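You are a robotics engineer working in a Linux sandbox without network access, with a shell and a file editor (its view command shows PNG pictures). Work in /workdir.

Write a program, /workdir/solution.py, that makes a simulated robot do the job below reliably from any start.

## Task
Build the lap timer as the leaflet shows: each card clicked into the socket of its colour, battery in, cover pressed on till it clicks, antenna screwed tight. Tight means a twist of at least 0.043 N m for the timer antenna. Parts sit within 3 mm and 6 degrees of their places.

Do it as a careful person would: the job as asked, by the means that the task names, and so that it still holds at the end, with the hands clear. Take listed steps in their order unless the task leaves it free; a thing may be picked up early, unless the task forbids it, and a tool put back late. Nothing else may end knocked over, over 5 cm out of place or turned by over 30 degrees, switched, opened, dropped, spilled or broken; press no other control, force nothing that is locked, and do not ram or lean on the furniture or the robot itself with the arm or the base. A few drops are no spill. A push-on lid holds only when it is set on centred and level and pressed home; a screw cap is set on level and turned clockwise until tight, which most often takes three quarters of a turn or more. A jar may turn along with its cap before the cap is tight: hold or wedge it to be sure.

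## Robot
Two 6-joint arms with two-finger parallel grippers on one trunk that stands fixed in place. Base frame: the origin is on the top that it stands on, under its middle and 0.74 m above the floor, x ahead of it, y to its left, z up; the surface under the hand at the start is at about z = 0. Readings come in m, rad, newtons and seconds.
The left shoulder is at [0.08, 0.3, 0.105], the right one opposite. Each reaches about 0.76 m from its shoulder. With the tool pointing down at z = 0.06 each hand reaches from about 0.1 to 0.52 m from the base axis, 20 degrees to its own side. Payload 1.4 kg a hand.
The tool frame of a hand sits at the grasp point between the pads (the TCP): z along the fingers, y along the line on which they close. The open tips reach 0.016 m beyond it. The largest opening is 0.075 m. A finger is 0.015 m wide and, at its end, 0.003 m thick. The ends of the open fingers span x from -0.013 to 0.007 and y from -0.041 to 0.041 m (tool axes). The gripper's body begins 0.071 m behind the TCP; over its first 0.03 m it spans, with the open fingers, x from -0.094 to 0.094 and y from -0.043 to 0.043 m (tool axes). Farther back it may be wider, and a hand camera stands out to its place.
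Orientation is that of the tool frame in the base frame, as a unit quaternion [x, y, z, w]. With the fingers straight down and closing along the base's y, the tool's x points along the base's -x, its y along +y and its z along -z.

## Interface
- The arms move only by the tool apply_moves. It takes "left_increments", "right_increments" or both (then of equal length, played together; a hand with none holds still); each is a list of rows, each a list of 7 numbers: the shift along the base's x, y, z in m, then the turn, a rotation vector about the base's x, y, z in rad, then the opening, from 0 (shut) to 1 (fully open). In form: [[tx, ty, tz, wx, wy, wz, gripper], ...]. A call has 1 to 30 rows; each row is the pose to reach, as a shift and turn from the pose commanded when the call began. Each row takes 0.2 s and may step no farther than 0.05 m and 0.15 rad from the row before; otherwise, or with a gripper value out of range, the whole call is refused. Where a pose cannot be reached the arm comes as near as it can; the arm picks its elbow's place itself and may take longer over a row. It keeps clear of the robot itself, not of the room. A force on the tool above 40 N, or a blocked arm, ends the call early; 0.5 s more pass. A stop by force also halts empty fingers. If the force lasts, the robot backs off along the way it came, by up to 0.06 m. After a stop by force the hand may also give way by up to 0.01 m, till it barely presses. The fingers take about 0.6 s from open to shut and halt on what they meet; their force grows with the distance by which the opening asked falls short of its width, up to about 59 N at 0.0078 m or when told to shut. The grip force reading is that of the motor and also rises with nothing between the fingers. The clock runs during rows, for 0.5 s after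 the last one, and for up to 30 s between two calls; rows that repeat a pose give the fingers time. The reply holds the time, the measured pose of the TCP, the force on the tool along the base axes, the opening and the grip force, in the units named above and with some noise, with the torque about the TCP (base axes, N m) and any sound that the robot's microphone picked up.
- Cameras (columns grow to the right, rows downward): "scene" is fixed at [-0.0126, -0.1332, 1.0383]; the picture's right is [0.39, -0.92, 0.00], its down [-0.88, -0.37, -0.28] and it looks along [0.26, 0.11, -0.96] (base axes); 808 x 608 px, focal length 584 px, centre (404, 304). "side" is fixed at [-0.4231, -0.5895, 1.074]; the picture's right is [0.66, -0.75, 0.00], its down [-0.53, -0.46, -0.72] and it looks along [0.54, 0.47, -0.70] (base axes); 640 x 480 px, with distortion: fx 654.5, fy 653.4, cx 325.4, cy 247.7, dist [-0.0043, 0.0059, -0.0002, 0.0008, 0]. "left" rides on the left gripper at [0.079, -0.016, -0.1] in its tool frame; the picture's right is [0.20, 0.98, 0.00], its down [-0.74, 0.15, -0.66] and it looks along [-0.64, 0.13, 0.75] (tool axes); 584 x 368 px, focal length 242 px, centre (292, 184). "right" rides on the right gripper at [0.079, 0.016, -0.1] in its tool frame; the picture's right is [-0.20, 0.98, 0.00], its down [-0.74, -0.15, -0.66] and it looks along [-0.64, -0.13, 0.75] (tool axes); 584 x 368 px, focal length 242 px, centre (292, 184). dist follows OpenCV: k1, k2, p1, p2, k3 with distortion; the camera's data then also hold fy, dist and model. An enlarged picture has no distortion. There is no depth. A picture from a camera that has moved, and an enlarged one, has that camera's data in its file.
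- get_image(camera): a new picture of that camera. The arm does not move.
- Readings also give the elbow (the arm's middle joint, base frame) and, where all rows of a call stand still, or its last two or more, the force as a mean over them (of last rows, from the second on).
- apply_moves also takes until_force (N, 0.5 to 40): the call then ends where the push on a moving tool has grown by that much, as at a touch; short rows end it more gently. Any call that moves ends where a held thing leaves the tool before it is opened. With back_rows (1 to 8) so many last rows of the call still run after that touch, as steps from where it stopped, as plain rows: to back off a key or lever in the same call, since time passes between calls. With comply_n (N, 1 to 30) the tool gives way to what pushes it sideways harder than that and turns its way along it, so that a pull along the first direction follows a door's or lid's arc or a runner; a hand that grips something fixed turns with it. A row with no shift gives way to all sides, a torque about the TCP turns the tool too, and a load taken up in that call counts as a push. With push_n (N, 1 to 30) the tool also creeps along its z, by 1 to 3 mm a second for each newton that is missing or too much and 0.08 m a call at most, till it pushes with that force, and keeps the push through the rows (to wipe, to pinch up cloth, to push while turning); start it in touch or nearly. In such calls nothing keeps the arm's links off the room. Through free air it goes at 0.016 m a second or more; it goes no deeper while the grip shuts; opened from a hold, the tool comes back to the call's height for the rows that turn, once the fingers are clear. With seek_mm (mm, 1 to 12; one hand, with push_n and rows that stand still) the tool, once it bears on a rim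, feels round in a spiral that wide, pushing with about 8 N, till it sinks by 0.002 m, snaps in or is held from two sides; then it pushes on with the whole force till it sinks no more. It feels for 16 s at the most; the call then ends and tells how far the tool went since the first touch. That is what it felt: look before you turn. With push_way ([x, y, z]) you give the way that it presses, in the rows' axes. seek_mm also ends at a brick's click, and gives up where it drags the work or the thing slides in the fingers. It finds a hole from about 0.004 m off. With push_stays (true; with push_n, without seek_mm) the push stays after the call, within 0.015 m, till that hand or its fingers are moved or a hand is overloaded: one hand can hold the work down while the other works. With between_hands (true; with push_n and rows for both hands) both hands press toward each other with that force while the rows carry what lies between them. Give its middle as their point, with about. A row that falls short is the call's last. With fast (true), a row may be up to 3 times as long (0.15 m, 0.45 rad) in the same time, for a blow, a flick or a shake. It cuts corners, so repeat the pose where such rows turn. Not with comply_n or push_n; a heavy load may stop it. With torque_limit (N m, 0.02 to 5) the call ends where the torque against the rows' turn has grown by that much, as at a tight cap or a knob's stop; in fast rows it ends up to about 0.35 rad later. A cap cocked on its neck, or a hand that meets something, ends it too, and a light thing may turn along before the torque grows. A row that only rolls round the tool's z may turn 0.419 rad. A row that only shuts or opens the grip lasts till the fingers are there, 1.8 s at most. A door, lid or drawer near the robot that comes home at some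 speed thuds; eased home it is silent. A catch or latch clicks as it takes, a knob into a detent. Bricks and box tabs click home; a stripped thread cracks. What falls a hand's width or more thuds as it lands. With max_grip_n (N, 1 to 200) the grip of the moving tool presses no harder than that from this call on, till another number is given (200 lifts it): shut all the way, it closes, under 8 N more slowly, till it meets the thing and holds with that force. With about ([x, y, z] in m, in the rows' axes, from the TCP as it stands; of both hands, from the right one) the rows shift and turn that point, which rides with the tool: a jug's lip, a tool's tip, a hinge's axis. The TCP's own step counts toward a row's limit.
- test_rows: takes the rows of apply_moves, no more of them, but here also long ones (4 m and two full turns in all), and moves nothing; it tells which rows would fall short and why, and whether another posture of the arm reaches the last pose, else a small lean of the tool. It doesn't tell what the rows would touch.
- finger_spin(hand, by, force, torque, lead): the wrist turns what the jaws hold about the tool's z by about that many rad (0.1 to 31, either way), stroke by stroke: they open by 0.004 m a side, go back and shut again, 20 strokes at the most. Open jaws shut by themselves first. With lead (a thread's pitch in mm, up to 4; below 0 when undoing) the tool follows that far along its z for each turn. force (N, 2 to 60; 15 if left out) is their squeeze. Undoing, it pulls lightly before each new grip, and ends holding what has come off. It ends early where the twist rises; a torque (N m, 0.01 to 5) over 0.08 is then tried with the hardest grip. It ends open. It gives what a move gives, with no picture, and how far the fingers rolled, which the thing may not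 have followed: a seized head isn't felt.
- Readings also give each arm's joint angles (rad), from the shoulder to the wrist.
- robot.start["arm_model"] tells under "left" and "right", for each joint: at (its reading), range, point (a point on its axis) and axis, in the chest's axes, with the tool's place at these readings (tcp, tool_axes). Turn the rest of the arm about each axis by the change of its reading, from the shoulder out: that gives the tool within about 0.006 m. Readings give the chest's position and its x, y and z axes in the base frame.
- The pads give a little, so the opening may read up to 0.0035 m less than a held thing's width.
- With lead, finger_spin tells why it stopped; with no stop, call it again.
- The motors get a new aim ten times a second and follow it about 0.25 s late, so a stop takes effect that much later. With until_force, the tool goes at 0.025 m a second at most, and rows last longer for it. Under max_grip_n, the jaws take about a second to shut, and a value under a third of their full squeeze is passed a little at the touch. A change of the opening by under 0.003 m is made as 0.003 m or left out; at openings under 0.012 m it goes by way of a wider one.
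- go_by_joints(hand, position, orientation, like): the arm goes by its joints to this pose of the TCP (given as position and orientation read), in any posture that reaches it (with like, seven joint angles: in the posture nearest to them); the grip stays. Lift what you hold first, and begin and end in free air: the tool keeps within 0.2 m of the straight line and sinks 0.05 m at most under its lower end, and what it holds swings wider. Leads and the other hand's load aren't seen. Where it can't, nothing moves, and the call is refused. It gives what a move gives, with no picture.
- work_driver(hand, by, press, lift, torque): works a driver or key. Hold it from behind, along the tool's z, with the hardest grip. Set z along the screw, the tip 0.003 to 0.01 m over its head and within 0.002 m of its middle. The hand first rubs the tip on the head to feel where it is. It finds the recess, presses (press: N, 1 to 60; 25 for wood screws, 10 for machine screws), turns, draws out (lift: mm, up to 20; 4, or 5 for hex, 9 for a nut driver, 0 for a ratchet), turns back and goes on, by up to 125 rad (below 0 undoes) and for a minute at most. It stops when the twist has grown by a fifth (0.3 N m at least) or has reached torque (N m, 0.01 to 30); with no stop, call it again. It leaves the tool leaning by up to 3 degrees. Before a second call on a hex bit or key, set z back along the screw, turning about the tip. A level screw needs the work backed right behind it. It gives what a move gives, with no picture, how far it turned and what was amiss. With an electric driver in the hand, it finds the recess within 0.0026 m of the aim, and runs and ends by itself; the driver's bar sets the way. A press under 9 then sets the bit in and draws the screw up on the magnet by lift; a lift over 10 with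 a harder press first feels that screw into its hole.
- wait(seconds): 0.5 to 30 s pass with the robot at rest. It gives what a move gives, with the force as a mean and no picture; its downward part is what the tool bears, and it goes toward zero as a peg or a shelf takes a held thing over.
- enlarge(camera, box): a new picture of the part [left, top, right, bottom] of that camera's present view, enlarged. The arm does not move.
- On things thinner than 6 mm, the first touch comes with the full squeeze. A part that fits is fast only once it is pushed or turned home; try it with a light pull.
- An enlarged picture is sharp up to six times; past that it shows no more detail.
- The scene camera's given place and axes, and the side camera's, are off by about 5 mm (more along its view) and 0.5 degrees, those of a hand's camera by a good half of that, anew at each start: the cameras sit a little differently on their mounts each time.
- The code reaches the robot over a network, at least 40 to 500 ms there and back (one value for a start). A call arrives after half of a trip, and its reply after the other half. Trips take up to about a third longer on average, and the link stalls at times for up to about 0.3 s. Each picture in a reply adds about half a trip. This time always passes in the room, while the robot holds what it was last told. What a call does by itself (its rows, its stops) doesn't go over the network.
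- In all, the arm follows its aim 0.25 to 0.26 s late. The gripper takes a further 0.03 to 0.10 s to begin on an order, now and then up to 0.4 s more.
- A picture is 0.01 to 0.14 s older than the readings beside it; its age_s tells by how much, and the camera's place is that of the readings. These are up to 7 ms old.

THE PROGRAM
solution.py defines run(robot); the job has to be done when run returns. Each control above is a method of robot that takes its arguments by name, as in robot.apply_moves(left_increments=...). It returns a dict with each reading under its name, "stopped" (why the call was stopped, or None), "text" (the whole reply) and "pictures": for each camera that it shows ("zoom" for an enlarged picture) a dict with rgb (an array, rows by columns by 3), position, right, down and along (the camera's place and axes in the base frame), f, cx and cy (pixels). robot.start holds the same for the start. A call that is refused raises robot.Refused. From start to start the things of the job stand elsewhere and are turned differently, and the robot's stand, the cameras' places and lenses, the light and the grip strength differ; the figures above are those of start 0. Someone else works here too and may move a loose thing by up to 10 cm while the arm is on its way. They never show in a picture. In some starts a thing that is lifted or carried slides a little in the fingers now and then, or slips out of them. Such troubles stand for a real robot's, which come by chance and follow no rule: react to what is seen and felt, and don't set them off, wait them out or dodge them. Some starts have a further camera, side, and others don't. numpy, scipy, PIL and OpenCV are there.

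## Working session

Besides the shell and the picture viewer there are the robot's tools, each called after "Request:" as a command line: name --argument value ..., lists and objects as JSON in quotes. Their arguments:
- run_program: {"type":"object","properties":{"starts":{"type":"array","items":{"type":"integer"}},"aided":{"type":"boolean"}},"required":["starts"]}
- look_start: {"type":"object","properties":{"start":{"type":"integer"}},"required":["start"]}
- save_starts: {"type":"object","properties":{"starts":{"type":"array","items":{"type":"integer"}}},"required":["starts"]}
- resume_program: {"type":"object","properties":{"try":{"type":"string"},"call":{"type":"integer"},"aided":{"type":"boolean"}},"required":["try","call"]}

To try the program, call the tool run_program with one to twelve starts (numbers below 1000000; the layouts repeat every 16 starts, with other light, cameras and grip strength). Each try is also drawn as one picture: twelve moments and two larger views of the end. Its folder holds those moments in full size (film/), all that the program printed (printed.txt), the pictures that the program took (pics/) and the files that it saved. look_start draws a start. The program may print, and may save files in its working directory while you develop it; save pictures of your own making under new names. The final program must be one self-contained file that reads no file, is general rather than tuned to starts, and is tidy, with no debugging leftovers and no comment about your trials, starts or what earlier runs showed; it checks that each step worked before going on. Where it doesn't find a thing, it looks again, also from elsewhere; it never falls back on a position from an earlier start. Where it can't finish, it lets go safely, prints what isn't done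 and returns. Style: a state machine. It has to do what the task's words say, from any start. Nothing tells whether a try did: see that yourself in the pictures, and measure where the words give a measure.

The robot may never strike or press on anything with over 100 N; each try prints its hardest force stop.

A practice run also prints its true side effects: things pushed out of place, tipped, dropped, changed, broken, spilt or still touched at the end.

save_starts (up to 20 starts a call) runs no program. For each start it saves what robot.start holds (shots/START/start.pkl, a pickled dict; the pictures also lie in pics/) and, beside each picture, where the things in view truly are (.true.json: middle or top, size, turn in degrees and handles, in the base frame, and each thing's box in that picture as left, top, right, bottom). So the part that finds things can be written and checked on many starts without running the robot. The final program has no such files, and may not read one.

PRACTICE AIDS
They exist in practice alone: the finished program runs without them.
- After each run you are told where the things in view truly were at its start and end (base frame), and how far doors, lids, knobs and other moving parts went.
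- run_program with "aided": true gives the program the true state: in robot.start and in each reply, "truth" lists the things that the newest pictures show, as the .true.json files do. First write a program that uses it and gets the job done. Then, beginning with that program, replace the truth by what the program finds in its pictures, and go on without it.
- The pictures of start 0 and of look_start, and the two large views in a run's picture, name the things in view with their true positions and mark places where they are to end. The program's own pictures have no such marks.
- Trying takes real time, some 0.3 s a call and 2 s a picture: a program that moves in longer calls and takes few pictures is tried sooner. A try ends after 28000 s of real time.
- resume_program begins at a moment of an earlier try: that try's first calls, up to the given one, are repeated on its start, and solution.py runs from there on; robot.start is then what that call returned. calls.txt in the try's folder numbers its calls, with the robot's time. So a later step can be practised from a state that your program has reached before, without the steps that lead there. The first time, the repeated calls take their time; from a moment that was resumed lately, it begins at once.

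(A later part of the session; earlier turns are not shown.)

```bash
cd /workdir; cat src/p3*.py src/p4*.py
```

```text
# ------------------------------------------------------------------------------------------ things

CARD_COLOURS = ('red', 'yellow', 'green', 'blue', 'white')
SOCKET_TOP = 20.6
STUD_X = -109.5
NUT_Z, NUT_WIDTH = -34.5, 12.4  # of the antenna
LEAFLET_LEAN = .42


def socket_x(colour):
    return -66.8 + 26 * CARD_COLOURS.index(colour)


def half_width(colour):
    return 18.5 if colour == 'white' else 15


def walls(x, y, z, thickness, paint, radius):
    """Four walls round the opening x by y."""
    long = (x[0] - thickness, x[1] + thickness)
    return [box(*spans, z, paint, radius) for spans in (
        (long, (y, y + thickness)), (long, (-y, -y - thickness)),
        ((x[0], long[0]), (-y, y)), ((x[1], long[1]), (-y, y)))]


def timer_shape():
    """The fixed base. Its x runs from the antenna's stud to the battery bay."""
    solids = [box((-130.4, 130.4), (-37.8, 37.8), (0, 4), 'grey', .3),
              box((-84.8, 103.1), (-22.1, 22.1), (4, 11), 'board', outlined=False),
              box((-121.8, -89.6), (-15.8, 15.8), (4, 7.3), 'black', .5),
              box((107.8, 121.8), (-15.8, 15.8), (4, 7.3), 'black', .5),
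              lathe([(7.7, 7.8), (7.7, 17.4)], 'black', .5, STUD_X),
              lathe([(5, 17.9), (5, 21)], 'gold', x=STUD_X, outlined=False),
              lathe([(3, 21), (3, 26)], 'gold', x=STUD_X, outlined=False)]
    solids += walls((-84.8, 103.1), 22.1, (4, 16.5), 4.8, 'black', .8)
    solids += walls((-84.8, 103.1), 22.1, (11, SOCKET_TOP), 1.7, 'black', .3)
    for colour in CARD_COLOURS:
        x, y = socket_x(colour), half_width(colour) + .1
        solids.append(box((x - 5.1, x + 5.1), (-y, y), (11, SOCKET_TOP), colour, .5))
    for end, inward in ((52.2, 1), (99.1, -1)):
        solids.append(box((end, end - 2 * inward), (-14.6, 14.6), (11, 19.7), 'black', .2))
        solids += [box((end, end + 12 * inward), (12.6 * s, 14.6 * s), (11, 19.7), 'black', .2) for s in (1, -1)]
    return Shape(solids)


def rig_shape():
    """The thrust rig of the next job: a yellow guard over a dark plate."""
    ring = [(66 * np.cos(a), 66 * np.sin(a)) for a in np.arange(17) * np.pi / 8]
    bars = [Solid([(x * k, y * k, z) for x, y in pair for k in (.94, 1.05) for z in (2, 8)], 'yellow', outlined=False)
            for pair in zip(ring, ring[1:])]
    return Shape(bars + [box((-72, 72), (-104, 104), (-100, -94), 'black', outlined=False)])


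def yaws(step, span=360):
    return [turn(Z, angle * DEG) for angle in np.arange(0, span, step)]


class Thing:
    """Something on the bench. Blocks are boxes (x, y, z spans) that the hands must keep out of; it rests
    in one of the attitudes with its origin at the height."""

    def __init__(self, name, shape, blocks, attitudes, height, cell):
        self.name, self.shape, self.attitudes = name, shape, attitudes
        self.blocks, self.height, self.cell = np.array(blocks, float) * MM, height * MM, cell * MM
        self.low, self.high = self.blocks[:, :, 0].min(0), self.blocks[:, :, 1].max(0)
        self.pose, self.tumbled, self.fitted, self.fallen = None, [], False, False

    @property
    def stances(self):
        """The groups of attitudes in which to look for it."""
        return [self.attitudes] + (self.tumbled if self.fallen else [])


# A part without a chamfer goes in corner first: the corner dips to a depth, starting so far inward of its place,
# and slides beyond that place (mm), while the part leans along and across (degrees).
Tuck = namedtuple('Tuck', 'depth inward beyond along across')


class Part(Thing):
    """A thing to be fitted. Seats are its equally good final poses on the timer, which it first touches when
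    it is engage mm short of them. The fingertips reach bite mm below its top; squeeze and push are in newtons.
    Takings are the left tool's poses, the plainest first, on a part that it takes from the right hand. Tumbled
    are the groups of attitudes that it may have after a fall."""

    def __init__(self, kind, *thing, seats, engage, bite, squeeze, push, tuck=None, takings=(), tumbled=()):
        super().__init__(*thing)
        self.kind, self.seats, self.engage, self.bite = kind, seats, engage, bite
        self.squeeze, self.push, self.tuck, self.takings, self.tumbled = squeeze, push, tuck, takings, list(tumbled)


def make_card(colour):
    """The card's x points to its connector and its z out of a labelled face."""
    y, label = half_width(colour), 'black' if colour == 'white' else 'grey'
    shape = Shape([box((-13.5, 13.5), (-y, y), (-5.5, 5.5), colour, 1.3),
                   box((-3.5, 10.4), (4 - y, y - 4), (5.3, 5.7), label),
                   box((-3.5, 10.4), (4 - y, y - 4), (-5.3, -5.7), label),
                   box((13.5, 20.9), (3 - y, y - 3), (-2, 2), 'green' if colour != 'green' else 'gold', outlined=False)])
    blocks = [((-13.5, 13.5), (-y, y), (-5.5, 5.5)), ((13.5, 20.9), (3 - y, y - 3), (-2, 2))]
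    leans = [(X, (90,)), (Y, (90, -90)), (X, (30, 60, -30, -60)), (Y, (30, 60, -30, -60))]
    return Part('card', f'{colour} card', shape, blocks, yaws(15), 5.5, 2, engage=7.4, bite=9.5, squeeze=30, push=20,
                seats=[shift(socket_x(colour), 0, SOCKET_TOP + 13.5) @ turn(Y, 90 * DEG)],
                takings=[shift(-6.5, -1) @ turn(Y, 90 * DEG) @ turn(Z, -90 * DEG) @ turn(Y, tilt * DEG) @ shift(z=-7)
                         for tilt in (0, 8, 14, 20)],
                tumbled=[[shift(z=8) @ yaw @ turn(axis, angle * DEG) for yaw in yaws(20) for angle in angles]
                         for axis, angles in leans])


def make_battery():
    shape = Shape([box((-23, 23), (-12, 12), (-11, 11), 'purple', 2),
                   box((-7, 7), (-12.2, 12.2), (-11.2, 11.2), 'white', 0)])
    return Part('battery', 'battery', shape, [((-23, 23), (-12, 12), (-11, 11))], yaws(15, 180), 11, 2.5,
                engage=8.7, bite=11, squeeze=35, push=12, tuck=Tuck(6, 4.5, -5, 7, 11),
                seats=[shift(75.65, 0, 22) @ yaw for yaw in yaws(180)])


def make_cover():
    vents = [box((x - 1.5, x + 1.5), (-16, 16), (18.3, 18.7), 'dark') for k in range(6) for x in (51.5 + 7 * k, -51.5 - 7 * k)]
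    shape = Shape([box((-99, 99), (-27, 27), (-18.5, 18.5), 'orange', 1)] + vents)
    return Part('cover', 'cover', shape, [((-99, 99), (-27, 27), (-18.5, 18.5))], yaws(5, 180), 18.5, 4,
                engage=4.1, bite=22, squeeze=30, push=22, tuck=Tuck(3.5, -2, 3.5, 1.2, 3.5),
                seats=[shift(9.1, 0, 35) @ yaw for yaw in yaws(180)])


def make_antenna():
    shape = Shape([lathe([(2.55, 19), (8.3, 25)], 'black'), lathe([(5.8, 24.5), (5.8, 38.5)], 'black', 2.5),
                   lathe([(2.55, -26), (2.55, 19)], 'black'),
                   lathe([(6.2, -40.5), (6.2, -28.5)], 'gold', .5), lathe([(6, -28), (3, -25)], 'gold')])
    return Part('antenna', 'antenna', shape, [((-8.3, 8.3), (-8.3, 8.3), (-41, 41))], [np.eye(4)], 45, 1.5,
                engage=6, bite=17, squeeze=25, push=3, seats=[shift(STUD_X, 0, 61) @ yaw for yaw in yaws(20)],
                takings=[shift(z=40) @ turn(Y, 180 * DEG) @ turn(Z, -90 * DEG)],
                tumbled=[[shift(z=-37.7) @ yaw @ turn(Y, -88 * DEG) for yaw in yaws(6)]])


def make_timer():
    blocks = [((-130.4, 130.4), (-37.8, 37.8), (-2, 4)), ((-122, 122), (-15.8, 15.8), (4, 7.3)),
              ((-89.6, 107.8), (-26.9, 26.9), (4, SOCKET_TOP)), ((STUD_X - 8.2, STUD_X + 8.2), (-8.2, 8.2), (4, 26))]
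    return Thing('timer', timer_shape(), blocks, yaws(5, 180), 2, 5)


def make_holder():
    blocks = [((-112, 112), (-26, 26), (0, 4)), ((-100, 100), (-19, 19), (4, 13))]
    return Thing('holder', Shape([box((-112.3, 112.3), (-25.7, 25.7), (0, 4), 'grey', .5)]), blocks, yaws(5, 180), 0, 5)


def make_rig():
    blocks = [((-74, 74), (-106, 106), (-100, -70)), ((-70, 70), (-94, 94), (-70, 24))]
    return Thing('thrust rig', rig_shape(), blocks, [np.eye(4)], 100, 4)


def make_leaflet():
    """A sheet that leans back from its foot."""
    blocks = [((LEAFLET_LEAN * z - 4, 200), (-222, 222), (z, z + 55)) for z in range(0, 275, 55)]
    return Thing('leaflet', None, blocks, [turn(Z, angle * DEG) for angle in range(-9, 10, 2)], 0, 6)


def finger_solids(width):
    """Both fingers in the tool frame, for an opening in metres."""
    levels = [(14.7, -5.3, 7.5, 0, 3), (-10, -24.3, 8.3, 0, 6.4), (-40, -53, 9.2, 2.5, 17.5), (-68, -88, 11, 4, 30)]
    solids = []
    for side in (1, -1):
        rings = [[(x, side * (width / 2 / MM + y), z) for x, y in ((back, inner), (front, inner), (front - 1, outer), (back / 2, outer))]
                 for z, back, front, inner, outer in levels]
        solids += [Solid(rings[k] + rings[k + 1], 'black', outlined=k < 2) for k in range(3)]
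    return solids


def hand_shape(width):
    return Shape(finger_solids(width) + [box((-90, 8), (-55, 55), (-200, -68), 'black', outlined=False)])


# -------------------------------------------------------------------------------------------- arms

LIMITS = np.array([(-2.583, 3.019), (-1.536, 2.059), (.035, 3.054), (-1.536, 1.536), (.035, 3.107), (-2.059, 2.059)])
STICTION = np.array([4, 10, 9, 4, 6, 6]) * 1e-3  # how far each joint trails its aim, rad
REST = np.array([-.8, -.6, 1.9, 1.2, 1.57, 0])
FULL_OPENING = 75 * MM
ELBOW_ROOM = 32 * MM  # the robot keeps its arms about this far apart by itself
TIPS = 16  # mm from the tool's origin to the fingertips
STAND = np.array([((-x, x), (-y, y), (0, top)) for x, y, top in ((52, 28, 60), (28, 52, 60), (44, 44, 130))]
                 + [((-30 - .37 * z, 55 - .37 * z), (-30, 30), (z, z + 80)) for z in range(130, 600, 80)]
                 + [(x, (y - half, y + half), (0, top)) for y in (300, -300)
                    for x, half, top in (((22, 108), 104, 6), ((34, 92), 116, 62), ((15, 105), 50, 62))]) * MM


class Trouble(Exception):
    """A step did not work out."""


class Blocked(Trouble):
    """A hand met something before it got where it should."""


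@functools.lru_cache(64)
def hand_balls(width, sign):
    """Balls (x, y, z, radius) that fill the hand, in the tool frame."""
    balls = [(x, y * max(25, width / 2 / MM + 8), -86, 22) for x in (-75, -45, -15) for y in (-1, 0, 1)]
    balls += [(-44, 0, -125, 38), (-44, 0, -170, 38),
              (92, -16 * sign, -106, 22), (55, -10 * sign, -108, 14), (22, -5 * sign, -108, 14)]
    for z in (14.5, 11, 7, 3, -1, -5, -10, -16, -24, -34, -50):
        back, front, thick = (np.interp(z, (-68, -40, -10, 14.5), edge)
                              for edge in ((-88, -53, -24.3, -6), (11, 9.2, 8.3, 7.5), (28, 17, 6.4, 3)))
        balls += [(x, side * (width / MM + thick) / 2, z, thick / 2) for side in (1, -1)
                  for x in np.linspace(back + thick / 2, front - thick / 2, 4)]
    return np.array(balls) * MM


def surface(thing):
    """Points all over a thing's blocks, in its own frame."""
    return np.array([point for spans in thing.blocks for point in itertools.product(
        *(np.linspace(*span, 2 + int(np.ptp(span) / (20 * MM))) for span in spans))])


def gaps_to_things(balls, things):
    """How near the balls come to the robot's stand and to each of the things, up to 0.1 m."""
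    gaps, balls = [], balls.reshape(-1, 4)
    for pose, blocks in [(np.eye(4), STAND)] + [(thing.pose, thing.blocks) for thing in things]:
        local, low, high = carry(inv(pose), balls[:, :3]), blocks[..., 0], blocks[..., 1]
        near = np.all((local > low.min(0) - .1) & (local < high.max(0) + .1), 1)
        outside = np.maximum(low[:, None] - local[near], local[near] - high[:, None])
        gaps.append(np.min(np.linalg.norm(np.maximum(outside, 0), axis=-1) + np.minimum(outside.max(-1), 0) - balls[near, 3], initial=.1))
    return gaps


def as_balls(points):
    return np.pad(points, ((0, 0), (0, 1)))


def gap_between(these, those):
    """The least gap between two sets of balls, posture by posture."""
    a, b = these[..., :3], np.swapaxes(those[..., :3], 1, 2)
    squares = np.sum(a ** 2, 2, keepdims=True) - 2 * a @ b + np.sum(b ** 2, 1, keepdims=True)
    return (np.sqrt(np.maximum(squares, 0)) - these[..., 3:] - those[:, None, :, 3]).min()


class Arm:
    """One arm. Joint angles are in terms of its readings. Poses are true ones, through the joints' offsets and
    a correction: that of its stand, or one that its camera has found for the place where the hand is at work."""

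    def __init__(self, robot, side, things):
        self.robot, self.side, self.things = robot, side, things
        self.sign = 1 if side == 'left' else -1
        self.other, self.rng = None, np.random.default_rng(0)
        self.offsets, self.stand, self.correction = np.zeros(6), np.eye(4), np.eye(4)
        self.held, self.in_hand, self.held_width = None, None, 0
        self.read(robot.start)
        self.mount = inv(self.forward(self.joints)) @ camera_pose(robot.start['pictures'][side])
        self.aim, self.opening, self.adrift, self.heard = self.joints, FULL_OPENING, True, ''

    # Kinematics

    def links(self, q):
        q = np.moveaxis(q, -1, 0)
        upper = shift(60, 300 * self.sign, 105) @ turn(Z, -self.sign * q[0]) @ shift(20) @ turn(Y, q[1])
        fore = upper @ shift(z=264) @ turn(Y, q[2])
        wrist = fore @ shift(-60, 0, 245) @ turn(Y, q[3])
        cuff = wrist @ shift(z=73.9) @ turn(X, -self.sign * (q[4] - np.pi / 2))
        return upper, fore, wrist, cuff @ turn(Z, -self.sign * q[5]) @ shift(44, 0, 166.3)

    def forward(self, q):
        return self.links(q)[-1]

    def inverse(self, pose):
        cuff = pose[:3, 3] - pose[:3, :3] @ (44 * MM, 0, 166.3 * MM) - (.06, .3 * self.sign, .105)
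        swing = np.arctan2(cuff[Y], cuff[X])
        axes = turn(Z, -swing) @ pose
        pitch, yaw = np.arctan2(axes[X, Z], axes[Z, Z]) % (2 * np.pi), np.arcsin(np.clip(-axes[Y, Z], -1, 1))
        axes = turn(X, -yaw) @ turn(Y, -pitch) @ axes
        out, up = np.hypot(*cuff[:2]) - .02 - .0739 * np.sin(pitch), cuff[Z] - .0739 * np.cos(pitch)
        upper, fore = .264, np.hypot(.06, .245)
        cosine = (out ** 2 + up ** 2 - upper ** 2 - fore ** 2) / (2 * upper * fore)
        bend = np.arccos(np.clip(cosine, -1, 1))
        shoulder = np.arctan2(out, up) - np.arctan2(fore * np.sin(bend), upper + fore * np.cos(bend))
        elbow = bend + np.arctan2(.06, .245) if cosine < .97 else np.nan
        return np.array([-self.sign * swing, shoulder, elbow, pitch - shoulder - elbow,
                         np.pi / 2 - self.sign * yaw, -self.sign * np.arctan2(axes[Y, X], axes[X, X])])

    def solve(self, poses, spare=.05):
        """Joint angles for true poses, or None if one is out of reach."""
        found = []
        for pose in poses:
            found.append(self.inverse(inv(self.correction) @ pose) - self.offsets)
            if not self.spare(found[-1]) >= spare:
                return None
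        return np.array(found)

    @staticmethod
    def spare(q):
        return np.minimum(q - LIMITS[:, 0], LIMITS[:, 1] - q).min()

    @property
    def tool(self):
        return self.correction @ self.forward(self.joints + self.offsets)

    # Keeping clear

    def balls(self, qs, opening=None):
        """Balls (x, y, z, radius), for each posture, that fill the hand with its load, the forearm and the upper arm."""
        upper, fore, wrist, tool = self.correction @ np.array(self.links(np.atleast_2d(qs) + self.offsets))
        hand = hand_balls(opening or self.opening or self.width, self.sign)
        if self.held:
            hand = np.vstack([hand, as_balls(carry(self.in_hand, surface(self.held)))])
        groups = ([(tool, hand)],
                  [(wrist, [(0, 0, z, .046) for z in (0, .04, .074)]),
                   (fore, [(0, 0, 0, .055)] + [(-.06, 0, z, .042) for z in (.04, .09, .14, .19)])],
                  [(upper, [(0, 0, 0, .05)] + [(-.02, 0, z, .046) for z in (.05, .09, .13, .17, .21)])])
        return [np.concatenate([np.dstack([carry(link, np.array(balls)[:, :3]), np.tile(np.array(balls)[:, 3], (len(link), 1))])
                                for link, balls in group], 1) for group in groups]

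    def gaps(self, qs, opening=None, ignore=(), alone=False):
        """The least gaps, over some postures, to each thing, the bench, the arm itself and the other arm, which
        is at rest if this one works alone. The bench counts as deeper than it is, the other arm as thicker."""
        hand, forearm, upper_arm = self.balls(qs, opening)
        balls = np.hstack([hand, forearm])
        things = [thing for thing in self.things
                  if thing.pose is not None and thing not in (self.held, self.other.held, *ignore)]
        to_other = gap_between(balls, np.hstack(self.other.balls(REST if alone else self.other.joints))) - ELBOW_ROOM
        return np.r_[gaps_to_things(balls, things), (balls[..., Z] - balls[..., 3]).min() + 4 * MM, gap_between(hand, upper_arm), to_other]

    def clearance(self, qs, **options):
        return self.gaps(qs, **options).min()

    def spaced(self, way, step, angle=.12):
        """Postures along a chain of them, at most a step and an angle of the tool apart."""
        postures = []
        for a, b in zip(way, way[1:]):
            shares = np.linspace(0, 1, 25)
            tools = self.forward(a + shares[:, None] * (b - a))
            lengths = np.linalg.norm(np.diff(tools[:, :3, 3], axis=0), axis=1) / step
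            angles = np.linalg.norm(np.diff(tools[:, :3, :3], axis=0), axis=(1, 2)) / np.sqrt(2) / angle
            effort = np.r_[0, np.cumsum(np.max([lengths, angles, np.full(24, np.abs(b - a).max() / 24 / .15)], 0) + 1e-6)]
            marks = np.linspace(0, effort[-1], int(effort[-1]) + 2)[1:]
            postures += list(a + np.interp(marks, effort, shares)[:, None] * (b - a))
        return np.array(postures)

    def route(self, goal):
        """A chain of postures to the goal that keeps clear of everything known."""
        start, rng = self.joints, self.rng
        at_ends = self.gaps([start, goal]) - MM
        need = np.minimum(at_ends, np.r_[np.full(len(at_ends) - 3, 20), 45, 10, 20] * MM)
        if np.any(self.gaps(goal) < np.r_[np.zeros(len(need) - 1), -ELBOW_ROOM] + MM):
            raise Trouble(f'the {self.side} hand has no room where it should go')
        for attempt in range(600):
            shares = [[]] + [[.5], [.05], [.95], [.1, .9], [.3, .7]] * 120
            spread = .05 + attempt / 900
            bias = np.array([0, -1, 0, 0, 0, 0]) * spread
            stops = [np.clip(start + share * (goal - start) + bias + rng.normal(0, spread, 6) * (.7, .6, .6, .6, .4, .4),
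                             LIMITS[:, 0] + .05, LIMITS[:, 1] - .05) for share in shares[attempt]]
            way = [start, *stops, goal]
            if all(np.all(self.gaps(self.spaced(way, *fineness)) >= need) for fineness in ((.06, .5), (.01, .1))):
                return way
        raise Trouble(f'there is no free way for the {self.side} hand')

    # Moving

    def read(self, reply):
        self.reply = reply
        pose = frame(Rotation.from_quat(reply[f'{self.side}_orientation']).as_matrix(), reply[f'{self.side}_position'])
        self.joints, self.width = self.inverse(pose), reply[f'{self.side}_width']

    def take(self, reply, freely=True):
        """Takes in a reply, and tells why the arm stopped early, if it did. Unless it ran freely, its aim is no
        longer known exactly."""
        self.read(reply)
        self.heard += ''.join(line for line in reply['text'].splitlines() if line.startswith('heard'))
        stopped = reply['stopped'] or ('out of reach' if 'out of reach' in reply['text'] else None)
        if stopped or not freely:
            self.aim, self.adrift = self.joints, True
        if self.held and self.opening == 0 and self.width < min(self.held_width - 5 * MM, self.held_width / 2):
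            part, self.held = self.held, None
            part.pose, part.fallen = None, True
            raise Trouble(f'the {part.name} slipped from the {self.side} hand')
        return stopped

    def rows(self, qs, opening):
        origin = self.forward(self.aim)
        return {f'{self.side}_increments': [
            [*(pose[:3, 3] - origin[:3, 3]).tolist(), *Rotation.from_matrix(pose[:3, :3] @ origin[:3, :3].T).as_rotvec().tolist(),
             float(min(opening / FULL_OPENING, 1))] for pose in self.forward(np.array(qs))]}

    def meets_body(self, qs, opening):
        """Whether the robot would refuse any of these postures for being too near its own body."""
        lead_up = list(self.spaced([self.aim, qs[0]], .15, .5)[:-1])
        text = self.robot.test_rows(**self.rows(lead_up + list(qs), opening))['text']
        short = re.search(r'short: row ([\d, ]+)\(.*body', text)
        return bool(short) and int(short[1].split()[-1]) > len(lead_up)

    def play(self, qs, **options):
        """Runs through postures as rows. Tells why it stopped early, if it did."""
        for first in range(0, len(qs), 30):
            batch = qs[first:first + 30]
            reply = self.robot.apply_moves(**self.rows(batch, self.opening), **options)
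            self.aim = batch[-1]
            stopped = self.take(reply, freely='push_n' not in options)
            if stopped:
                return stopped
        return None

    def grip(self, opening, **options):
        self.opening = opening
        self.play([self.aim] * (7 if opening == 0 else 2), **options)

    def push(self, force, rows=10, **options):
        """Bears straight down."""
        self.play([self.aim] * rows, push_n=force, push_way=[0, 0, -1], **options)

    def ease_off(self):
        """Takes a push off, which would otherwise drive the hand on as it lets go."""
        self.push(1, rows=6)
        self.regain_aim()

    def regain_aim(self):
        """Makes the aim known again by sending the arm to where it is."""
        q = np.clip(self.joints, LIMITS[:, 0] + .02, LIMITS[:, 1] - .02)
        pose = self.forward(q)
        with contextlib.suppress(self.robot.Refused):
            if self.adrift:
                self.take(self.robot.go_by_joints(hand=self.side, position=pose[:3, 3].tolist(), like=np.insert(q, 2, 0).tolist(),
                                                  orientation=Rotation.from_matrix(pose[:3, :3]).as_quat().tolist()))
                self.aim, self.adrift = q, False

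    def travel(self, goal):
        """Goes to a posture through free air."""
        for _ in range(3):
            self.regain_aim()
            stopped = self.play(self.spaced([self.aim] + self.route(goal)[1:], .025 if self.held else .04))
            if stopped not in (None, 'out of reach'):
                raise Trouble(f'the {self.side} arm was stopped: {stopped}')
            if np.abs(self.joints - goal).max() < .05:
                return
            self.adrift = True
        raise Trouble(f'the {self.side} arm did not get where it should')

    def rest(self, swing=REST[0]):
        """Folds up out of the way."""
        goal = np.r_[swing, REST[1:]]
        if np.abs(self.joints - goal).max() > .05:
            self.travel(goal)
        self.correction = self.stand

    def line(self, start, target, step):
        distance, angle = apart(start, target)
        count = int(max(distance, .1 * angle) / step) + 1
        qs = self.solve([blend(start, target, k / count) for k in range(1, count + 1)], spare=.005)
        if qs is None:
            raise Trouble(f'the {self.side} hand cannot reach')
        return qs

    def glide(self, *targets, step=8 * MM, boldness=.7):
        """Goes straight from pose to pose, each joint's aim running ahead by what its friction holds back."""
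        joints, aims = self.joints, [self.aim]
        for start, target in zip((self.tool, *targets), targets):
            qs = self.line(start, target, step)
            way, lead, joints = qs[-1] - joints, aims[-1] - joints, qs[-1]
            wanted = np.sign(way) * np.clip(lead * np.sign(way), boldness * STICTION, 2 * STICTION)
            qs = np.where(np.abs(way) > .0015, qs + wanted, qs - way + .3 * np.clip(lead, -STICTION, STICTION))
            aims += [*self.spaced([aims[-1], qs[0]], .04), *qs[1:]]
        return self.play(aims[1:])

    def settle(self, target, tolerance=MM, point=np.eye(4)):
        """Glides, less boldly each time, until the readings put a point of the tool within the tolerance."""
        for boldness in np.geomspace(.7, .15, 8):
            distance, angle = apart(self.tool @ point, target @ point)
            if distance < tolerance and angle < tolerance / (60 * MM):
                return
            stopped = self.glide(target, boldness=boldness)
            if stopped not in (None, 'out of reach'):
                raise Trouble(f'the {self.side} hand was stopped: {stopped}')
            tolerance *= 1.08
        if apart(self.tool, target)[0] > 4 * MM:
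            raise Blocked(f'the {self.side} hand is blocked')
```

```bash
cd /workdir; cat src/p5*.py
```

```text
# -------------------------------------------------------------------------------------------- eyes

BENCH_AREA = ((-.06, -.48), (.58, .56))
NOTHING = Fit(None, 0., 0)


def better(*fits):
    return max(fits, key=lambda one: one.quality)


class Camera:
    """A fixed camera, or the one that rides on an arm."""

    def __init__(self, robot, name, arms, arm=None):
        self.robot, self.name, self.arms, self.arm = robot, name, arms, arm
        self.sample = robot.start['pictures'][name]
        self.gains = white_balance(self.sample)
        self.correction, self.anchored = np.eye(4), False
        self.stated_mount = arm and arm.mount

    @property
    def pose(self):
        return self.arm.tool @ self.arm.mount if self.arm else self.correction @ camera_pose(self.sample)

    def look(self, points=None):
        """A view of all that the camera sees, or one enlarged on some points."""
        size = np.array(self.sample['rgb'].shape[1::-1])
        middle, half = size / 2, size / 2
        if points is not None:
            seen = carry(inv(self.pose), points)
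            pixels = self.sample['f'] * seen[:, :2] / np.maximum(seen[:, 2:], 10 * MM) + (self.sample['cx'], self.sample['cy'])
            low, high = np.clip([pixels.min(0), pixels.max(0)], 0, size)
            half = size / 2 * max(((high - low) / size).max(), 1 / 6)
            middle = np.clip((low + high) / 2, half, size - half)
        corners = [int(round(k)) for k in (*(middle - half), *(middle + half))]
        picture = self.robot.enlarge(camera=self.name, box=corners)['pictures']['zoom']
        if self.arm:
            self.arm.joints = self.arm.inverse(camera_pose(picture) @ inv(self.stated_mount))
        into = inv(self.pose)
        screens = [(hand_shape(arm.width), into @ arm.tool, MM if arm is self.arm else 3 * MM) for arm in self.arms]
        balls = np.hstack([balls for arm in self.arms if arm is not self.arm for balls in arm.balls(arm.joints)[1:]])[0]
        return View(picture, self.gains, self.pose, screens, np.c_[carry(into, balls[:, :3]), .8 * balls[:, 3]])


def surroundings(thing, pose, margin):
    """Points that frame a thing with a margin."""
    return (carry(pose, thing.shape.corners)[:, None] + margin * np.vstack([np.eye(3)[:2], -np.eye(3)[:2]])).reshape(-1, 3)


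def vantages(arm, point, distances, bearings=(-180, 180), elevations=(35, 85), count=50):
    """Free postures in which the arm's camera has a point in view beyond its fingertips."""
    rng, found = arm.rng, []
    for _ in range(6000):
        ray = turn(Z, rng.uniform(*bearings) * DEG) @ turn(Y, -(90 + rng.uniform(*elevations)) * DEG)
        camera = frame(origin=point) @ ray @ turn(Z, rng.uniform(-np.pi, np.pi)) @ frame(origin=(0, 0, -rng.uniform(*distances)))
        tool = camera @ turn(X, -rng.uniform(18, 26) * DEG) @ inv(arm.mount)
        qs = arm.solve([tool], spare=.15) if tool[Z, Z] < -.3 and tool[Z, 3] > 70 * MM else None
        if qs is not None and arm.clearance(qs) > 22 * MM:
            found.append(qs[0])
            if len(found) == count:
                break
    return found


def find_leaflets(view):
    """The leaflets: sheets of paper with bare wood before their feet and none showing through."""
    wood, paper, attitudes = likeness(view.rgb, 'wood'), likeness(view.rgb, 'white'), make_leaflet().attitudes
    feet = np.array([shift(x, y) @ yaw for x in range(350, 640, 6) for y in range(-620, 400, 10) for yaw in attitudes])

    def share(evidence, heights, ys=np.linspace(-200, 200, 15), ahead=0):
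        points = MM * np.array([(LEAFLET_LEAN * z - ahead, y, z) for y in ys for z in heights])
        pixels = view.pixel(carry(inv(view.pose) @ feet, points))
        shown = view.shows(pixels)
        columns, rows = np.moveaxis(pixels.astype(int) * shown[..., None], -1, 0)
        return (np.sum(evidence[rows, columns] * shown, 1) + .5) / (shown.sum(1) + 1)

    scores = (share(wood, [0], ahead=9) * share(paper, [6, 12]) * share(1 - wood, [25, 50, 80]) ** 3
              * share(1 - paper, [2, 6, 10], ys=(-224, 224)))
    found = []
    while scores.max() > .28:
        found.append(make_leaflet())
        found[-1].pose = feet[scores.argmax()]
        scores[np.abs(feet[:, Y, 3] - found[-1].pose[Y, 3]) < .42] = 0
    return found


class Eyes:
    """Finds and measures things, and calibrates the cameras and arms on the timer's base."""

    def __init__(self, robot, arms, timer, things):
        self.arms, self.timer, self.things = arms, timer, things
        self.fixed = [Camera(robot, name, arms) for name in ('scene', 'side') if name in robot.start['pictures']]
        self.on = {arm: Camera(robot, arm.side, arms, arm) for arm in arms}
        self.overview = None

    # Finding

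    def examine(self, camera, thing, guess, slack):
        """Looks closely for a thing that rests within the slack of a guess. A fallen one may lie anyhow."""
        view = camera.look(surroundings(thing, guess, slack + 6 * MM))
        region, is_part = (guess[:2, 3] - slack, guess[:2, 3] + slack), isinstance(thing, Part)
        depth = 2 + 8 * np.linalg.norm(view.pose[:3, 3] - guess[:3, 3])
        lean = 8 if is_part else .5

        def matched(pose):
            return fit([view], thing.shape, pose, (7, 7, depth, lean, lean, 8), 1.8 * thing.cell / MM, enough=.85 if is_part else 0)

        def starts():
            for attitudes in thing.stances:
                height = max(thing.height, thing.fallen * (guess[Z, 3] - attitudes[0][Z, 3]))
                for _, pose in search(view, thing.shape, region, height, attitudes, thing.cell / 2):
                    yield [pose, pose @ turn(Z, np.pi)] if thing is self.timer else [pose]
                if camera.arm and attitudes is thing.attitudes:
                    yield [guess]

        best = NOTHING
        for poses in starts():
            best = better(best, *(seen for seen in map(matched, poses) if seen.support > 40))
            if best.quality > .8:
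                break
        if best is NOTHING:
            return best
        return best if camera.arm or thing is self.timer else best._replace(pose=self.set_down(thing, best.pose, view.pose[:3, 3]))

    def set_down(self, thing, pose, eye):
        """Slides a pose along the line of sight until the thing rests on the bench or on top of another one."""
        level = levelled(pose, pose[Z, 3])
        pose = level if apart(level, pose)[1] < 5 * DEG else pose
        points, ray = carry(pose, surface(thing)), (pose[:3, 3] - eye) / (eye[Z] - pose[Z, 3])
        others = [other for other in self.things if other is not thing and other.pose is not None]
        moves = [ray * (points[:, Z].min() - height * MM) for height in range(0, 50, 2)]
        gaps = np.array([min(gaps_to_things(as_balls(points + move), others)) for move in moves])
        on_top = gaps[0] < -5 * MM and thing.fallen
        return frame(origin=moves[np.argmax(gaps > -MM) if on_top else 0]) @ pose

    def spot(self, camera, view, thing):
        """Tries the likeliest places in a wide view. Tells whether the thing was found."""
        best, enough, spacing = NOTHING, .4 if thing is self.timer else .6, .4 * np.linalg.norm(thing.high - thing.low)
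        guesses = [guess for attitudes in thing.stances[:2]
                   for guess in search(view, thing.shape, BENCH_AREA, thing.height, attitudes, thing.cell, 5, spacing)]
        for _, guess in sorted(guesses, key=lambda guess: -guess[0])[:6]:
            best = better(best, self.examine(camera, thing, guess, 12 * MM))
            if best.quality > enough + .15:
                break
        if best.quality > enough:
            thing.pose = best.pose
        return best.quality > enough

    def outlooks(self, thorough):
        """Gives one camera after another, moving the arms so that each sees something new."""
        for swing in (REST[0], .3):
            for arm in self.arms:
                arm.rest(swing)
            yield from self.fixed
        for arm in self.arms if thorough else ():
            arm.other.rest()
            for x, y in itertools.product((.12, .38), (.05, .25, .45)):
                for q in vantages(arm, (x, y * arm.sign, 0), (.25, .32), elevations=(55, 90), count=1):
                    arm.travel(q)
                    yield self.on[arm]

    def find(self, things, thorough=True):
        """Looks for things until all are found. Gives those that are not."""
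        for camera in self.outlooks(thorough) if things else ():
            view = camera.look()
            things = [thing for thing in things if not self.spot(camera, view, thing)]
            if not things:
                break
        return things

    def find_obstacles(self):
        """Adds the thrust rig and the leaflets to the things."""
        rig = make_rig()
        for score, rig.pose in search(self.overview, rig.shape, ((.1, -.6), (.5, .6)), rig.height, rig.attitudes, rig.cell):
            self.things += [rig] * int(score > .08)
        self.things += find_leaflets(self.overview)

    def look_over(self, parts=()):
        """Folds the arms away and looks over the bench. Gives the parts that have moved since the last such look."""
        for arm in self.arms:
            arm.rest()
        before, view = self.overview, self.fixed[0].look()
        self.overview, moved = view, []
        for part in parts:
            pixels = view.pixel(carry(inv(view.pose) @ part.pose, .8 * surface(part)))[None]
            if np.mean(np.linalg.norm(view.colours(pixels) - before.colours(pixels), axis=-1) > 40) > .1:
                moved.append(part)
        return moved

    # Calibrating

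    def anchor_fixed(self):
        """Corrects the fixed cameras so that they show the timer level on the bench, all in one place."""
        self.timer.pose = levelled(self.timer.pose, self.timer.height)
        for camera in self.fixed:
            seen = self.examine(camera, self.timer, self.timer.pose, 30 * MM)
            if seen.quality > .4 and seen.support > 200 and apart(seen.pose, self.timer.pose)[1] < 5 * DEG:
                camera.correction, camera.anchored = self.timer.pose @ inv(seen.pose) @ camera.correction, True

    def find_fingers(self, arm):
        """Corrects where the hand's camera sits by the outline of the open fingers."""
        camera = self.on[arm]
        close = camera.look(carry(arm.tool, [(0, y, z) for y in (-.055, .055) for z in (-.035, .025)]))
        views = [View(camera.sample, camera.gains, camera.stated_mount), close]
        close.pose, close.screens = camera.stated_mount, []
        result = fit(views, Shape(finger_solids(FULL_OPENING)), np.eye(4), (3, 3, 3, .25, .25, .25), enough=.7)
        if result.quality > .4:
            arm.mount = inv(result.pose) @ camera.stated_mount

    def calibrate(self):
        """Shows the timer to each hand from varied postures, and solves for the errors of joints and cameras."""
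        first, sightings, mounts = self.timer.pose, [], {arm: arm.mount for arm in self.arms}
        for arm in self.arms:
            arm.other.rest()
            choice = vantages(arm, first[:3, 3], (.2, .28 if arm.sign > 0 else .38))
            chosen = []
            while choice and len(chosen) < 7:
                novelty = [min([np.linalg.norm(q - used) for used in chosen], default=-np.linalg.norm(q - arm.joints)) for q in choice]
                chosen.append(choice.pop(int(np.argmax(novelty))))
            for k in range(len(chosen)):
                with contextlib.suppress(Trouble):
                    arm.travel(chosen.pop(int(np.argmin([np.linalg.norm(q - arm.joints) for q in chosen]))))
                if k == 0:
                    self.find_fingers(arm)
                    mounts[arm] = arm.mount
                seen = self.sight_timer(self.on[arm])
                if seen is not None:
                    sightings.append((arm, arm.joints, seen))
                    self.adjust(first, mounts, sightings)
            if sum(sighting[0] is arm for sighting in sightings) < 3:
                raise Trouble(f'the {arm.side} camera hardly sees the timer')

    def sight_timer(self, camera):
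        """The timer's pose in a hand camera that is not calibrated yet, or None."""
        timer, middle = self.timer, self.timer.pose[:2, 3]
        view = camera.look(surroundings(timer, timer.pose, 25 * MM))
        attitudes = [frame(timer.pose[:3, :3]) @ turn(Z, angle * DEG) for angle in range(-8, 9, 2)]
        guesses = [pose for _, pose in search(view, timer.shape, (middle - .05, middle + .05), timer.height, attitudes, 2.5 * MM)]
        for guess in guesses + [timer.pose]:
            seen = fit([view], timer.shape, guess, (10, 10, 10, 2.5, 2.5, 2.5), 8, enough=.5)
            if seen.quality > .5 and seen.support > 150:
                return inv(view.pose) @ seen.pose
        return None

    def adjust(self, timer, mounts, sightings):
        """Sets each arm's joint offsets, camera mount and stand so that all its sightings show the timer in place."""
        doubts = np.r_[np.repeat([.03, .0006, .005], (6, 3, 3)), .012, .012, .004, .005, .005, .012]
        arm = sightings[-1][0]

        def misfits(scaled):
            errors = scaled * doubts
            arm.offsets, arm.mount, arm.stand = errors[:6], twist(errors[6:12]) @ mounts[arm], twist(errors[12:])
            return np.concatenate([scaled] + [
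                untwist(inv(timer) @ arm.stand @ arm.forward(q + arm.offsets) @ arm.mount @ seen)
                / (np.repeat([.8 * MM, .25 * DEG], 3) * np.linalg.norm(seen[:3, 3]) / .22) for by, q, seen in sightings if by is arm])

        misfits(least_squares(misfits, np.zeros(len(doubts)), loss='soft_l1', f_scale=2, xtol=1e-4, ftol=1e-4).x)
        arm.correction = arm.stand

    # Measuring

    @staticmethod
    def fit_held(arm, views, **options):
        """Fits the part in a hand. The fingers centre it and square it along the line they close on, but it
        may have slid between them, or swung round, which takes more than one view to tell."""
        closing, best = np.abs(arm.in_hand[Y, :3]) > .7, NOTHING
        doubt = np.r_[np.where(closing, 1, 4), np.where(closing, 7, 1.5)]
        for swing in (0, 22, -22, 44, -44):
            guess = arm.tool @ shift(z=9) @ turn(Y, swing * DEG) @ shift(z=-9) @ arm.in_hand
            seen = fit(views, arm.held.shape, guess, doubt, **options)
            if not swing or seen.quality > .5 and seen.support > 1.5 * best.support:
                best = seen
            if best.quality > .35 or len(views) < 2:
                break
        return best

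    def measure_held(self, arm):
        """Brings up to date how a part sits in the fingers."""
        seen = self.fit_held(arm, [self.on[arm].look(surroundings(arm.held, arm.tool @ arm.in_hand, 10 * MM))])
        if seen.quality > .4 and seen.support > 20:
            arm.in_hand = inv(arm.tool) @ seen.pose

    def measure_at_timer(self, part, guess):
        """Fits a part near the timer. Each arm is first corrected so that its camera shows the timer in place."""
        fitted = [(thing.shape, thing.pose) for thing in self.things if thing.fitted and thing is not part]
        seat = self.timer.pose @ part.seats[0]
        points = np.vstack([surroundings(part, guess, 10 * MM), surroundings(part, shift(z=-15) @ seat, 25 * MM)])
        views = [camera.look(points) for camera in self.fixed if camera.anchored and part.kind in ('cover', 'antenna')]
        for arm in self.arms:
            if np.abs(arm.joints - REST).max() < .1:
                continue
            view = self.on[arm].look(points)
            seen = fit([view], self.timer.shape, self.timer.pose, (3, 3, 3, .5, .5, .5), others=fitted + [(part.shape, guess)], enough=.45)
            if seen.quality > .3 and seen.support > 30:
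                arm.correction = self.timer.pose @ inv(seen.pose) @ arm.correction
                view.pose = self.on[arm].pose
                views.append(view)
        options = dict(others=fitted + [(self.timer.shape, self.timer.pose)], enough=.7)
        holder = next((arm for arm in self.arms if arm.held), None)
        return self.fit_held(holder, views, **options) if holder else fit(views, part.shape, guess, (3, 3, 3, 5, 5, 5), **options)
```

```bash
cd /workdir; cat src/p6*.py
```

```text
# ------------------------------------------------------------------------------------------- plans

DOWN = turn(Y, np.pi)
HOVER = 40  # mm above a grip from which the hand looks and comes down
MEETING = twist(np.array([.3, .025, 0, -.87, 2, -.87]))  # a left tool that the right hand can easily bring things to
STANDOFF = 45  # mm between the hands before and after a part changes over

# Tool is where the hand closes, on a part of that width; direct tells that the part need not be laid down again.
# With a sweep the hand does not close there, but moves by it and so pushes the part along the bench.
Grip = namedtuple('Grip', 'score arm tool opening in_hand width direct sweep', defaults=[None] * 4)


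def stroke(pose, heights):
    return [shift(z=height) @ pose for height in heights]


def overlook(grip):
    """The tool's pose and opening from which the hand looks at the part. Narrow fingers would hide it."""
    return (shift(z=HOVER) @ grip.tool, grip.opening) if grip.sweep is None else (shift(z=2 * HOVER) @ grip.tool, 60 * MM)


def lead_in(part):
    """How high above its seat a part is carried in, mm."""
    return 25 if part.kind == 'antenna' else 48


class Planner:
    """Chooses grips and places that the arms reach without touching anything else."""

    def __init__(self, left, right, timer, things):
        self.left, self.right, self.timer, self.things = left, right, timer, things
        self.rng, self.avoided = np.random.default_rng(0), []

    def avoid(self, grip):
        """Counts against a grip that has not worked."""
        self.avoided.append(grip)

    def reaches(self, part, in_hand):
        """The seats that the left hand reaches with a part held like this: (room to its own arm, roll, pose)."""
        for seat in part.seats:
            tool = self.timer.pose @ seat @ inv(in_hand)
            qs = self.left.solve(stroke(tool, (-3, lead_in(part))), spare=.04)
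            if qs is not None and (part.kind != 'antenna' or tool[:3, X] @ self.timer.pose[:3, X] < .3):
                hand, _, upper_arm = self.left.balls(qs, opening=30 * MM)
                yield gap_between(hand, upper_arm), np.abs(qs[:, 5]).max(), self.timer.pose @ seat

    def seat_for(self, part, in_hand):
        """The seat that the left hand reaches best with a part held like this, or None."""
        options = [(50 * min(room, .04) - roll, seat) for room, roll, seat in self.reaches(part, in_hand) if room > -5 * MM]
        return max(options, key=lambda option: option[0])[1] if options else None

    def taking_for(self, part):
        """The plainest way for the left hand to take a part that leaves it room enough at the seat."""
        return max(part.takings, key=lambda taking: min(max([-1] + [room for room, *_ in self.reaches(part, inv(taking))]), 18 * MM))

    def is_direct(self, arm, part, in_hand):
        """Whether a part held like this can go on toward its seat without being laid down."""
        if arm is self.right:
            taking = in_hand @ part.takings[0] if part.takings else np.eye(4)
            return abs(taking[Y, X]) > .9 and taking[X, Z] < -.8 and taking[Z, Z] < .1
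        if part.kind == 'card':
            square = in_hand[Z, X] > .85 and abs(in_hand[Y, Z]) > .9
        elif part.kind == 'antenna':
            square = -in_hand[Z, Z] > .99
        else:
            square = -in_hand[Z, Z] > .95 and abs(in_hand[Y, Y]) > .9 and abs(in_hand[X, 3]) < 12 * MM
        return square and self.seat_for(part, in_hand) is not None

    @staticmethod
    def tool_poses(part, pose, plain):
        """Ways to close on a resting part from above: (cost, tool, the part's pose once held, width)."""
        level = levelled(pose, pose[Z, 3])
        leans = apart(level, pose)[1] > 4 * DEG
        up = np.abs(level[Z, :3]).argmax()
        low, high = part.blocks[0].T
        bite = min(part.bite * MM, high[up] - low[up] - 1.5 * MM)
        slides = {'card': (4.5,), 'cover': (0,) if plain else (0, -30, 30)}.get(part.kind, (0,))
        by_knob, by_nut = part.kind == 'antenna' and up == Z, part.kind == 'antenna' and up != Z
        for base, yaw in itertools.product((pose, level) if leans else (level,), yaws(20 if by_knob else 90)):
            axes = base[:3, :3] @ level[:3, :3].T @ (turn(Z, heading(level, up)) @ yaw @ DOWN)[:3, :3]
            closing = np.abs(axes[:, Y] @ base[:3, :3]).argmax()
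            width = (part.high - part.low)[closing]
            if width > FULL_OPENING - 12 * MM:
                continue
            for slide, tilt, rise in itertools.product(slides, (0,) if plain else (0, -12, 12, -24, 24, -34, 34), (0,) if plain else (0, 2, 4)):
                middle = (part.low + part.high) / 2
                if closing != X and up != X:
                    middle[X] = slide * MM
                if by_nut:
                    middle[Z], width = NUT_Z * MM, NUT_WIDTH * MM
                pad = frame(axes, carry(base, middle)) @ turn(Y, tilt * DEG)
                reach = max(6.7 * np.cos(tilt * DEG) + 6.5 * abs(np.sin(tilt * DEG)), TIPS - 9) * MM
                lift = (part.high - part.low)[up] / 2 - bite + reach + rise * MM
                tool = frame(origin=-lift * axes[:, Z]) @ pad @ shift(-1, 0, -9)
                cost = .04 * abs(tilt) + .6 * rise + .03 * abs(slide) + .7 * (closing == X and not by_knob) + leans * (base is level)
                yield cost, tool, base, width

    def grips(self, part, pose, arms, plain=False, direct_only=False):
        found = []
        for cost, tool, base, width in self.tool_poses(part, pose, plain):
            for arm in arms:
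                qs = arm.solve(stroke(tool, (0, 8, 20, HOVER)))
                direct = qs is not None and self.is_direct(arm, part, inv(tool) @ base)
                if qs is None or direct_only and not direct:
                    continue
                for gap, extra in ((7 * MM, 0), (3.5 * MM, 1)):
                    room = arm.clearance(qs, opening=width + 2 * gap, ignore=[part], alone=True) / MM
                    room = min(room, arm.clearance(qs[-1], opening=width + 2 * gap, ignore=[part], alone=True) / MM / 3)
                    if room > .5:
                        score = min(room, 5) + min(arm.spare(qs), .2) * 5 - cost - extra + 4 * direct * (room > 1.2)
                        found.append(Grip(score, arm, tool, width + 2 * gap, inv(tool) @ base, width, direct))
                    if room > 4:
                        break
        return found

    def around(self, part):
        return [thing for thing in self.things if thing.pose is not None and thing is not part]

    def sweeps(self, part):
        """Shifts that slide a part freely along the bench to where it can be gripped: (merit there, shift)."""
        points, level = carry(part.pose, surface(part)), levelled(part.pose, 0)
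        if points[:, Z].min() > 3 * MM or points[:, Z].max() > 45 * MM:
            return
        for yaw, length in itertools.product(yaws(45), (35, 70, 105)):
            step = (turn(Z, heading(level, np.abs(level[Z, :3]).argmax())) @ yaw)[:3, X] * length * MM
            gaps = np.array([gaps_to_things(as_balls(points + share * step), self.around(part)) for share in np.linspace(0, 1, 9)])
            end = frame(origin=step) @ part.pose
            if np.all(gaps >= np.minimum(gaps[0] - MM, 8 * MM)) and end[X, 3] > 20 * MM and abs(end[Y, 3]) < .48:
                grips = self.grips(part, end, (self.left, self.right), plain=True)
                if grips:
                    yield min(max(grip.score for grip in grips), 6) + 100 * min(gaps[-1].min(), .04), step

    def nudges(self, part):
        """Ways to push a part out of a tight place with the fingertips."""
        points, opening, found = carry(part.pose, surface(part)), 6 * MM, []
        for (merit, step), arm, yaw, tilt in itertools.product(
                self.sweeps(part), (self.left, self.right), yaws(30), (0, -15, 15, -30, 30)):
            ahead = step / np.linalg.norm(step)
            tool = turn(Z, np.arctan2(ahead[Y], ahead[X])) @ yaw @ DOWN @ turn(Y, tilt * DEG) @ shift(-1, 0, -TIPS)
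            tool[:3, 3] += (*points.mean(0)[:2], 4 * MM)
            balls = hand_balls(opening, arm.sign)
            centres = carry(tool, balls[:, :3])
            low = centres[:, Z] - balls[:, 3] < points[:, Z].max()
            tool[:3, 3] -= ahead * ((centres @ ahead + balls[:, 3])[low].max() - (points @ ahead).min() + 5 * MM)
            qs = arm.solve(stroke(tool, (2 * HOVER, HOVER, 20)) + [frame(origin=share * step) @ tool for share in np.linspace(0, 1, 6)])
            room = -1 if qs is None else arm.clearance(qs, opening=opening, ignore=[part], alone=True) / MM
            if room > 2 and arm.clearance(qs[0], opening=60 * MM, alone=True) > 5 * MM:
                cost = .01 * abs(tilt) + .5 * abs(yaw[X, X] * yaw[X, Y])
                found.append(Grip((merit + min(room, 6)) / 8 - 2 - cost, arm, tool, opening, sweep=step))
        return found

    def best_grip(self, part):
        """The best grip or, for want of a good one, nudge, with a leaning toward one that a hand is already over."""
        def merit(grip):
            distance, angle = apart(grip.arm.tool, overlook(grip)[0])
            tried = sum(other.arm is grip.arm and np.all(np.less(apart(other.tool, grip.tool), (15 * MM, 10 * DEG))) for other in self.avoided)
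            return grip.score + (distance < 30 * MM and angle < 20 * DEG) - 3 * tried

        def ranking():
            grips = sorted(self.grips(part, part.pose, (self.left, self.right)), key=merit, reverse=True)
            yield from (grip for grip in grips if merit(grip) > 0)
            yield from sorted([grip for grip in grips if merit(grip) <= 0] + self.nudges(part), key=merit, reverse=True)

        for grip in ranking():
            way = stroke(grip.tool, (HOVER, 20, 8, 0))
            way += [] if grip.sweep is None else [frame(origin=share * grip.sweep) @ grip.tool for share in (.25, .5, .75, 1)]
            if not grip.arm.meets_body(grip.arm.solve(way, spare=0), grip.opening + 4 * MM):
                return grip
        raise Trouble(f'no hand can get at the {part.name}')

    def free_place(self, arm):
        """Where the arm can set down what it holds so that it can be taken up directly: the tool's pose."""
        part, rng, options = arm.held, self.rng, []
        resting = frame(levelled(DOWN @ arm.in_hand, 0)[:3, :3])
        topples = part.kind == 'card' and abs(resting[Z, Z]) < .5
        if topples:
            resting = turn(X, 40 * DEG) @ resting
        resting[Z, 3] = -carry(resting, surface(part))[:, Z].min()
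        for attempt in range(3000):
            place = frame(origin=(rng.uniform(.1, .42), rng.uniform(-.2, .2), 0))
            pose = place @ turn(Z, rng.uniform(-np.pi, np.pi)) @ resting
            tool = pose @ inv(arm.in_hand)
            room = min(gaps_to_things(as_balls(carry(pose, surface(part))), self.around(part)))
            qs = arm.solve(stroke(tool, (0, 15, HOVER)), spare=.1) if room > (30 if topples else 12) * MM else None
            if qs is None or arm.clearance(qs[1:], alone=True) < 8 * MM:
                continue
            grips = [] if topples else self.grips(part, pose, (self.left, self.right), plain=True, direct_only=True)
            merit = max((grip.score for grip in grips), default=-20 * abs(place[Y, 3]))
            options.append((merit + 50 * min(room, .04) - 2 * apart(tool, arm.tool)[0], tool))
            if len(options) > 150 or len(options) > 40 and max(option[0] for option in options) > 10:
                break
        if not options:
            raise Trouble(f'there is no place to lay the {part.name} down')
        return max(options, key=lambda option: option[0])[1]

    def meeting(self, hold):
        """Postures of the right and the left arm for passing what the right hand holds to a hold on it."""
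        left, right, rng, options = self.left, self.right, self.rng, []
        for _ in range(1500):
            taking = shift(*rng.uniform((-70, -70, 65), (40, 80, 140))) @ MEETING @ twist(np.r_[0, 0, 0, rng.normal(0, .25, 3)])
            giving = taking @ inv(right.in_hand @ hold)
            rights = right.solve([giving, giving @ shift(z=-STANDOFF)], spare=.1)
            lefts = left.solve([taking @ shift(z=-STANDOFF), taking], spare=.1)
            if rights is None or lefts is None or min(right.clearance(rights, alone=True), left.clearance(lefts, alone=True)) < 18 * MM:
                continue
            options.append((min(right.spare(rights), left.spare(lefts), .3) - 3 * taking[Z, 3], rights[0], lefts[0]))
            if len(options) == 60:
                break
        if not options:
            raise Trouble('there is no room for the hands to meet')
        return max(options, key=lambda option: option[0])[1:]

    def tucks(self, part, seat):
        """Ways for the left tool, the roomiest first, that dip one corner of the part past the rim, slide it into
        its place and then level the part."""
        left, (dip, inward, beyond, along, across), options = self.left, part.tuck, []
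        place = frame(self.timer.pose[:3, :3], seat[:3, 3])
        steps = (1, inward, -3), (1, inward, dip), (1, beyond, dip + .5), (0, .6 * beyond, dip + 1)
        for side in (1, -1):
            corner = frame(origin=(part.high[X], side * part.high[Y], part.low[Z]))
            way = [place @ shift(-offset, -side * offset, part.engage - depth) @ corner @ turn(Y, lean * along * DEG)
                   @ turn(X, -side * lean * across * DEG) @ inv(corner) @ inv(place) @ seat @ inv(left.in_hand)
                   for lean, offset, depth in steps]
            qs = left.solve(way, spare=.02)
            if qs is not None:
                options.append((left.gaps(qs)[-2:].min(), way))
        return [way for room, way in sorted(options, key=lambda option: -option[0]) if room > 0]

    def lookout(self, part, seat):
        """A posture from which the right camera sees a seat from the battery's end, or None."""
        if part.kind == 'antenna':
            return None
        bearing = heading(self.timer.pose, Z) / DEG
        found = vantages(self.right, seat[:3, 3], (.18, .45), (bearing - 35, bearing + 35), (28, 42), count=60)
        tucks = self.tucks(part, seat)[:1] if part.tuck else []
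        tools = stroke(seat @ inv(self.left.in_hand), (0, 35)) + [way[0] for way in tucks]
        busy = np.hstack(self.left.balls(self.left.solve(tools, spare=0)))
        found = [q for q in found if gap_between(busy, np.hstack(self.right.balls(q))) > ELBOW_ROOM + 25 * MM]
        return min(found, key=lambda q: apart(self.right.forward(q) @ self.right.mount, seat)[0], default=None)
```

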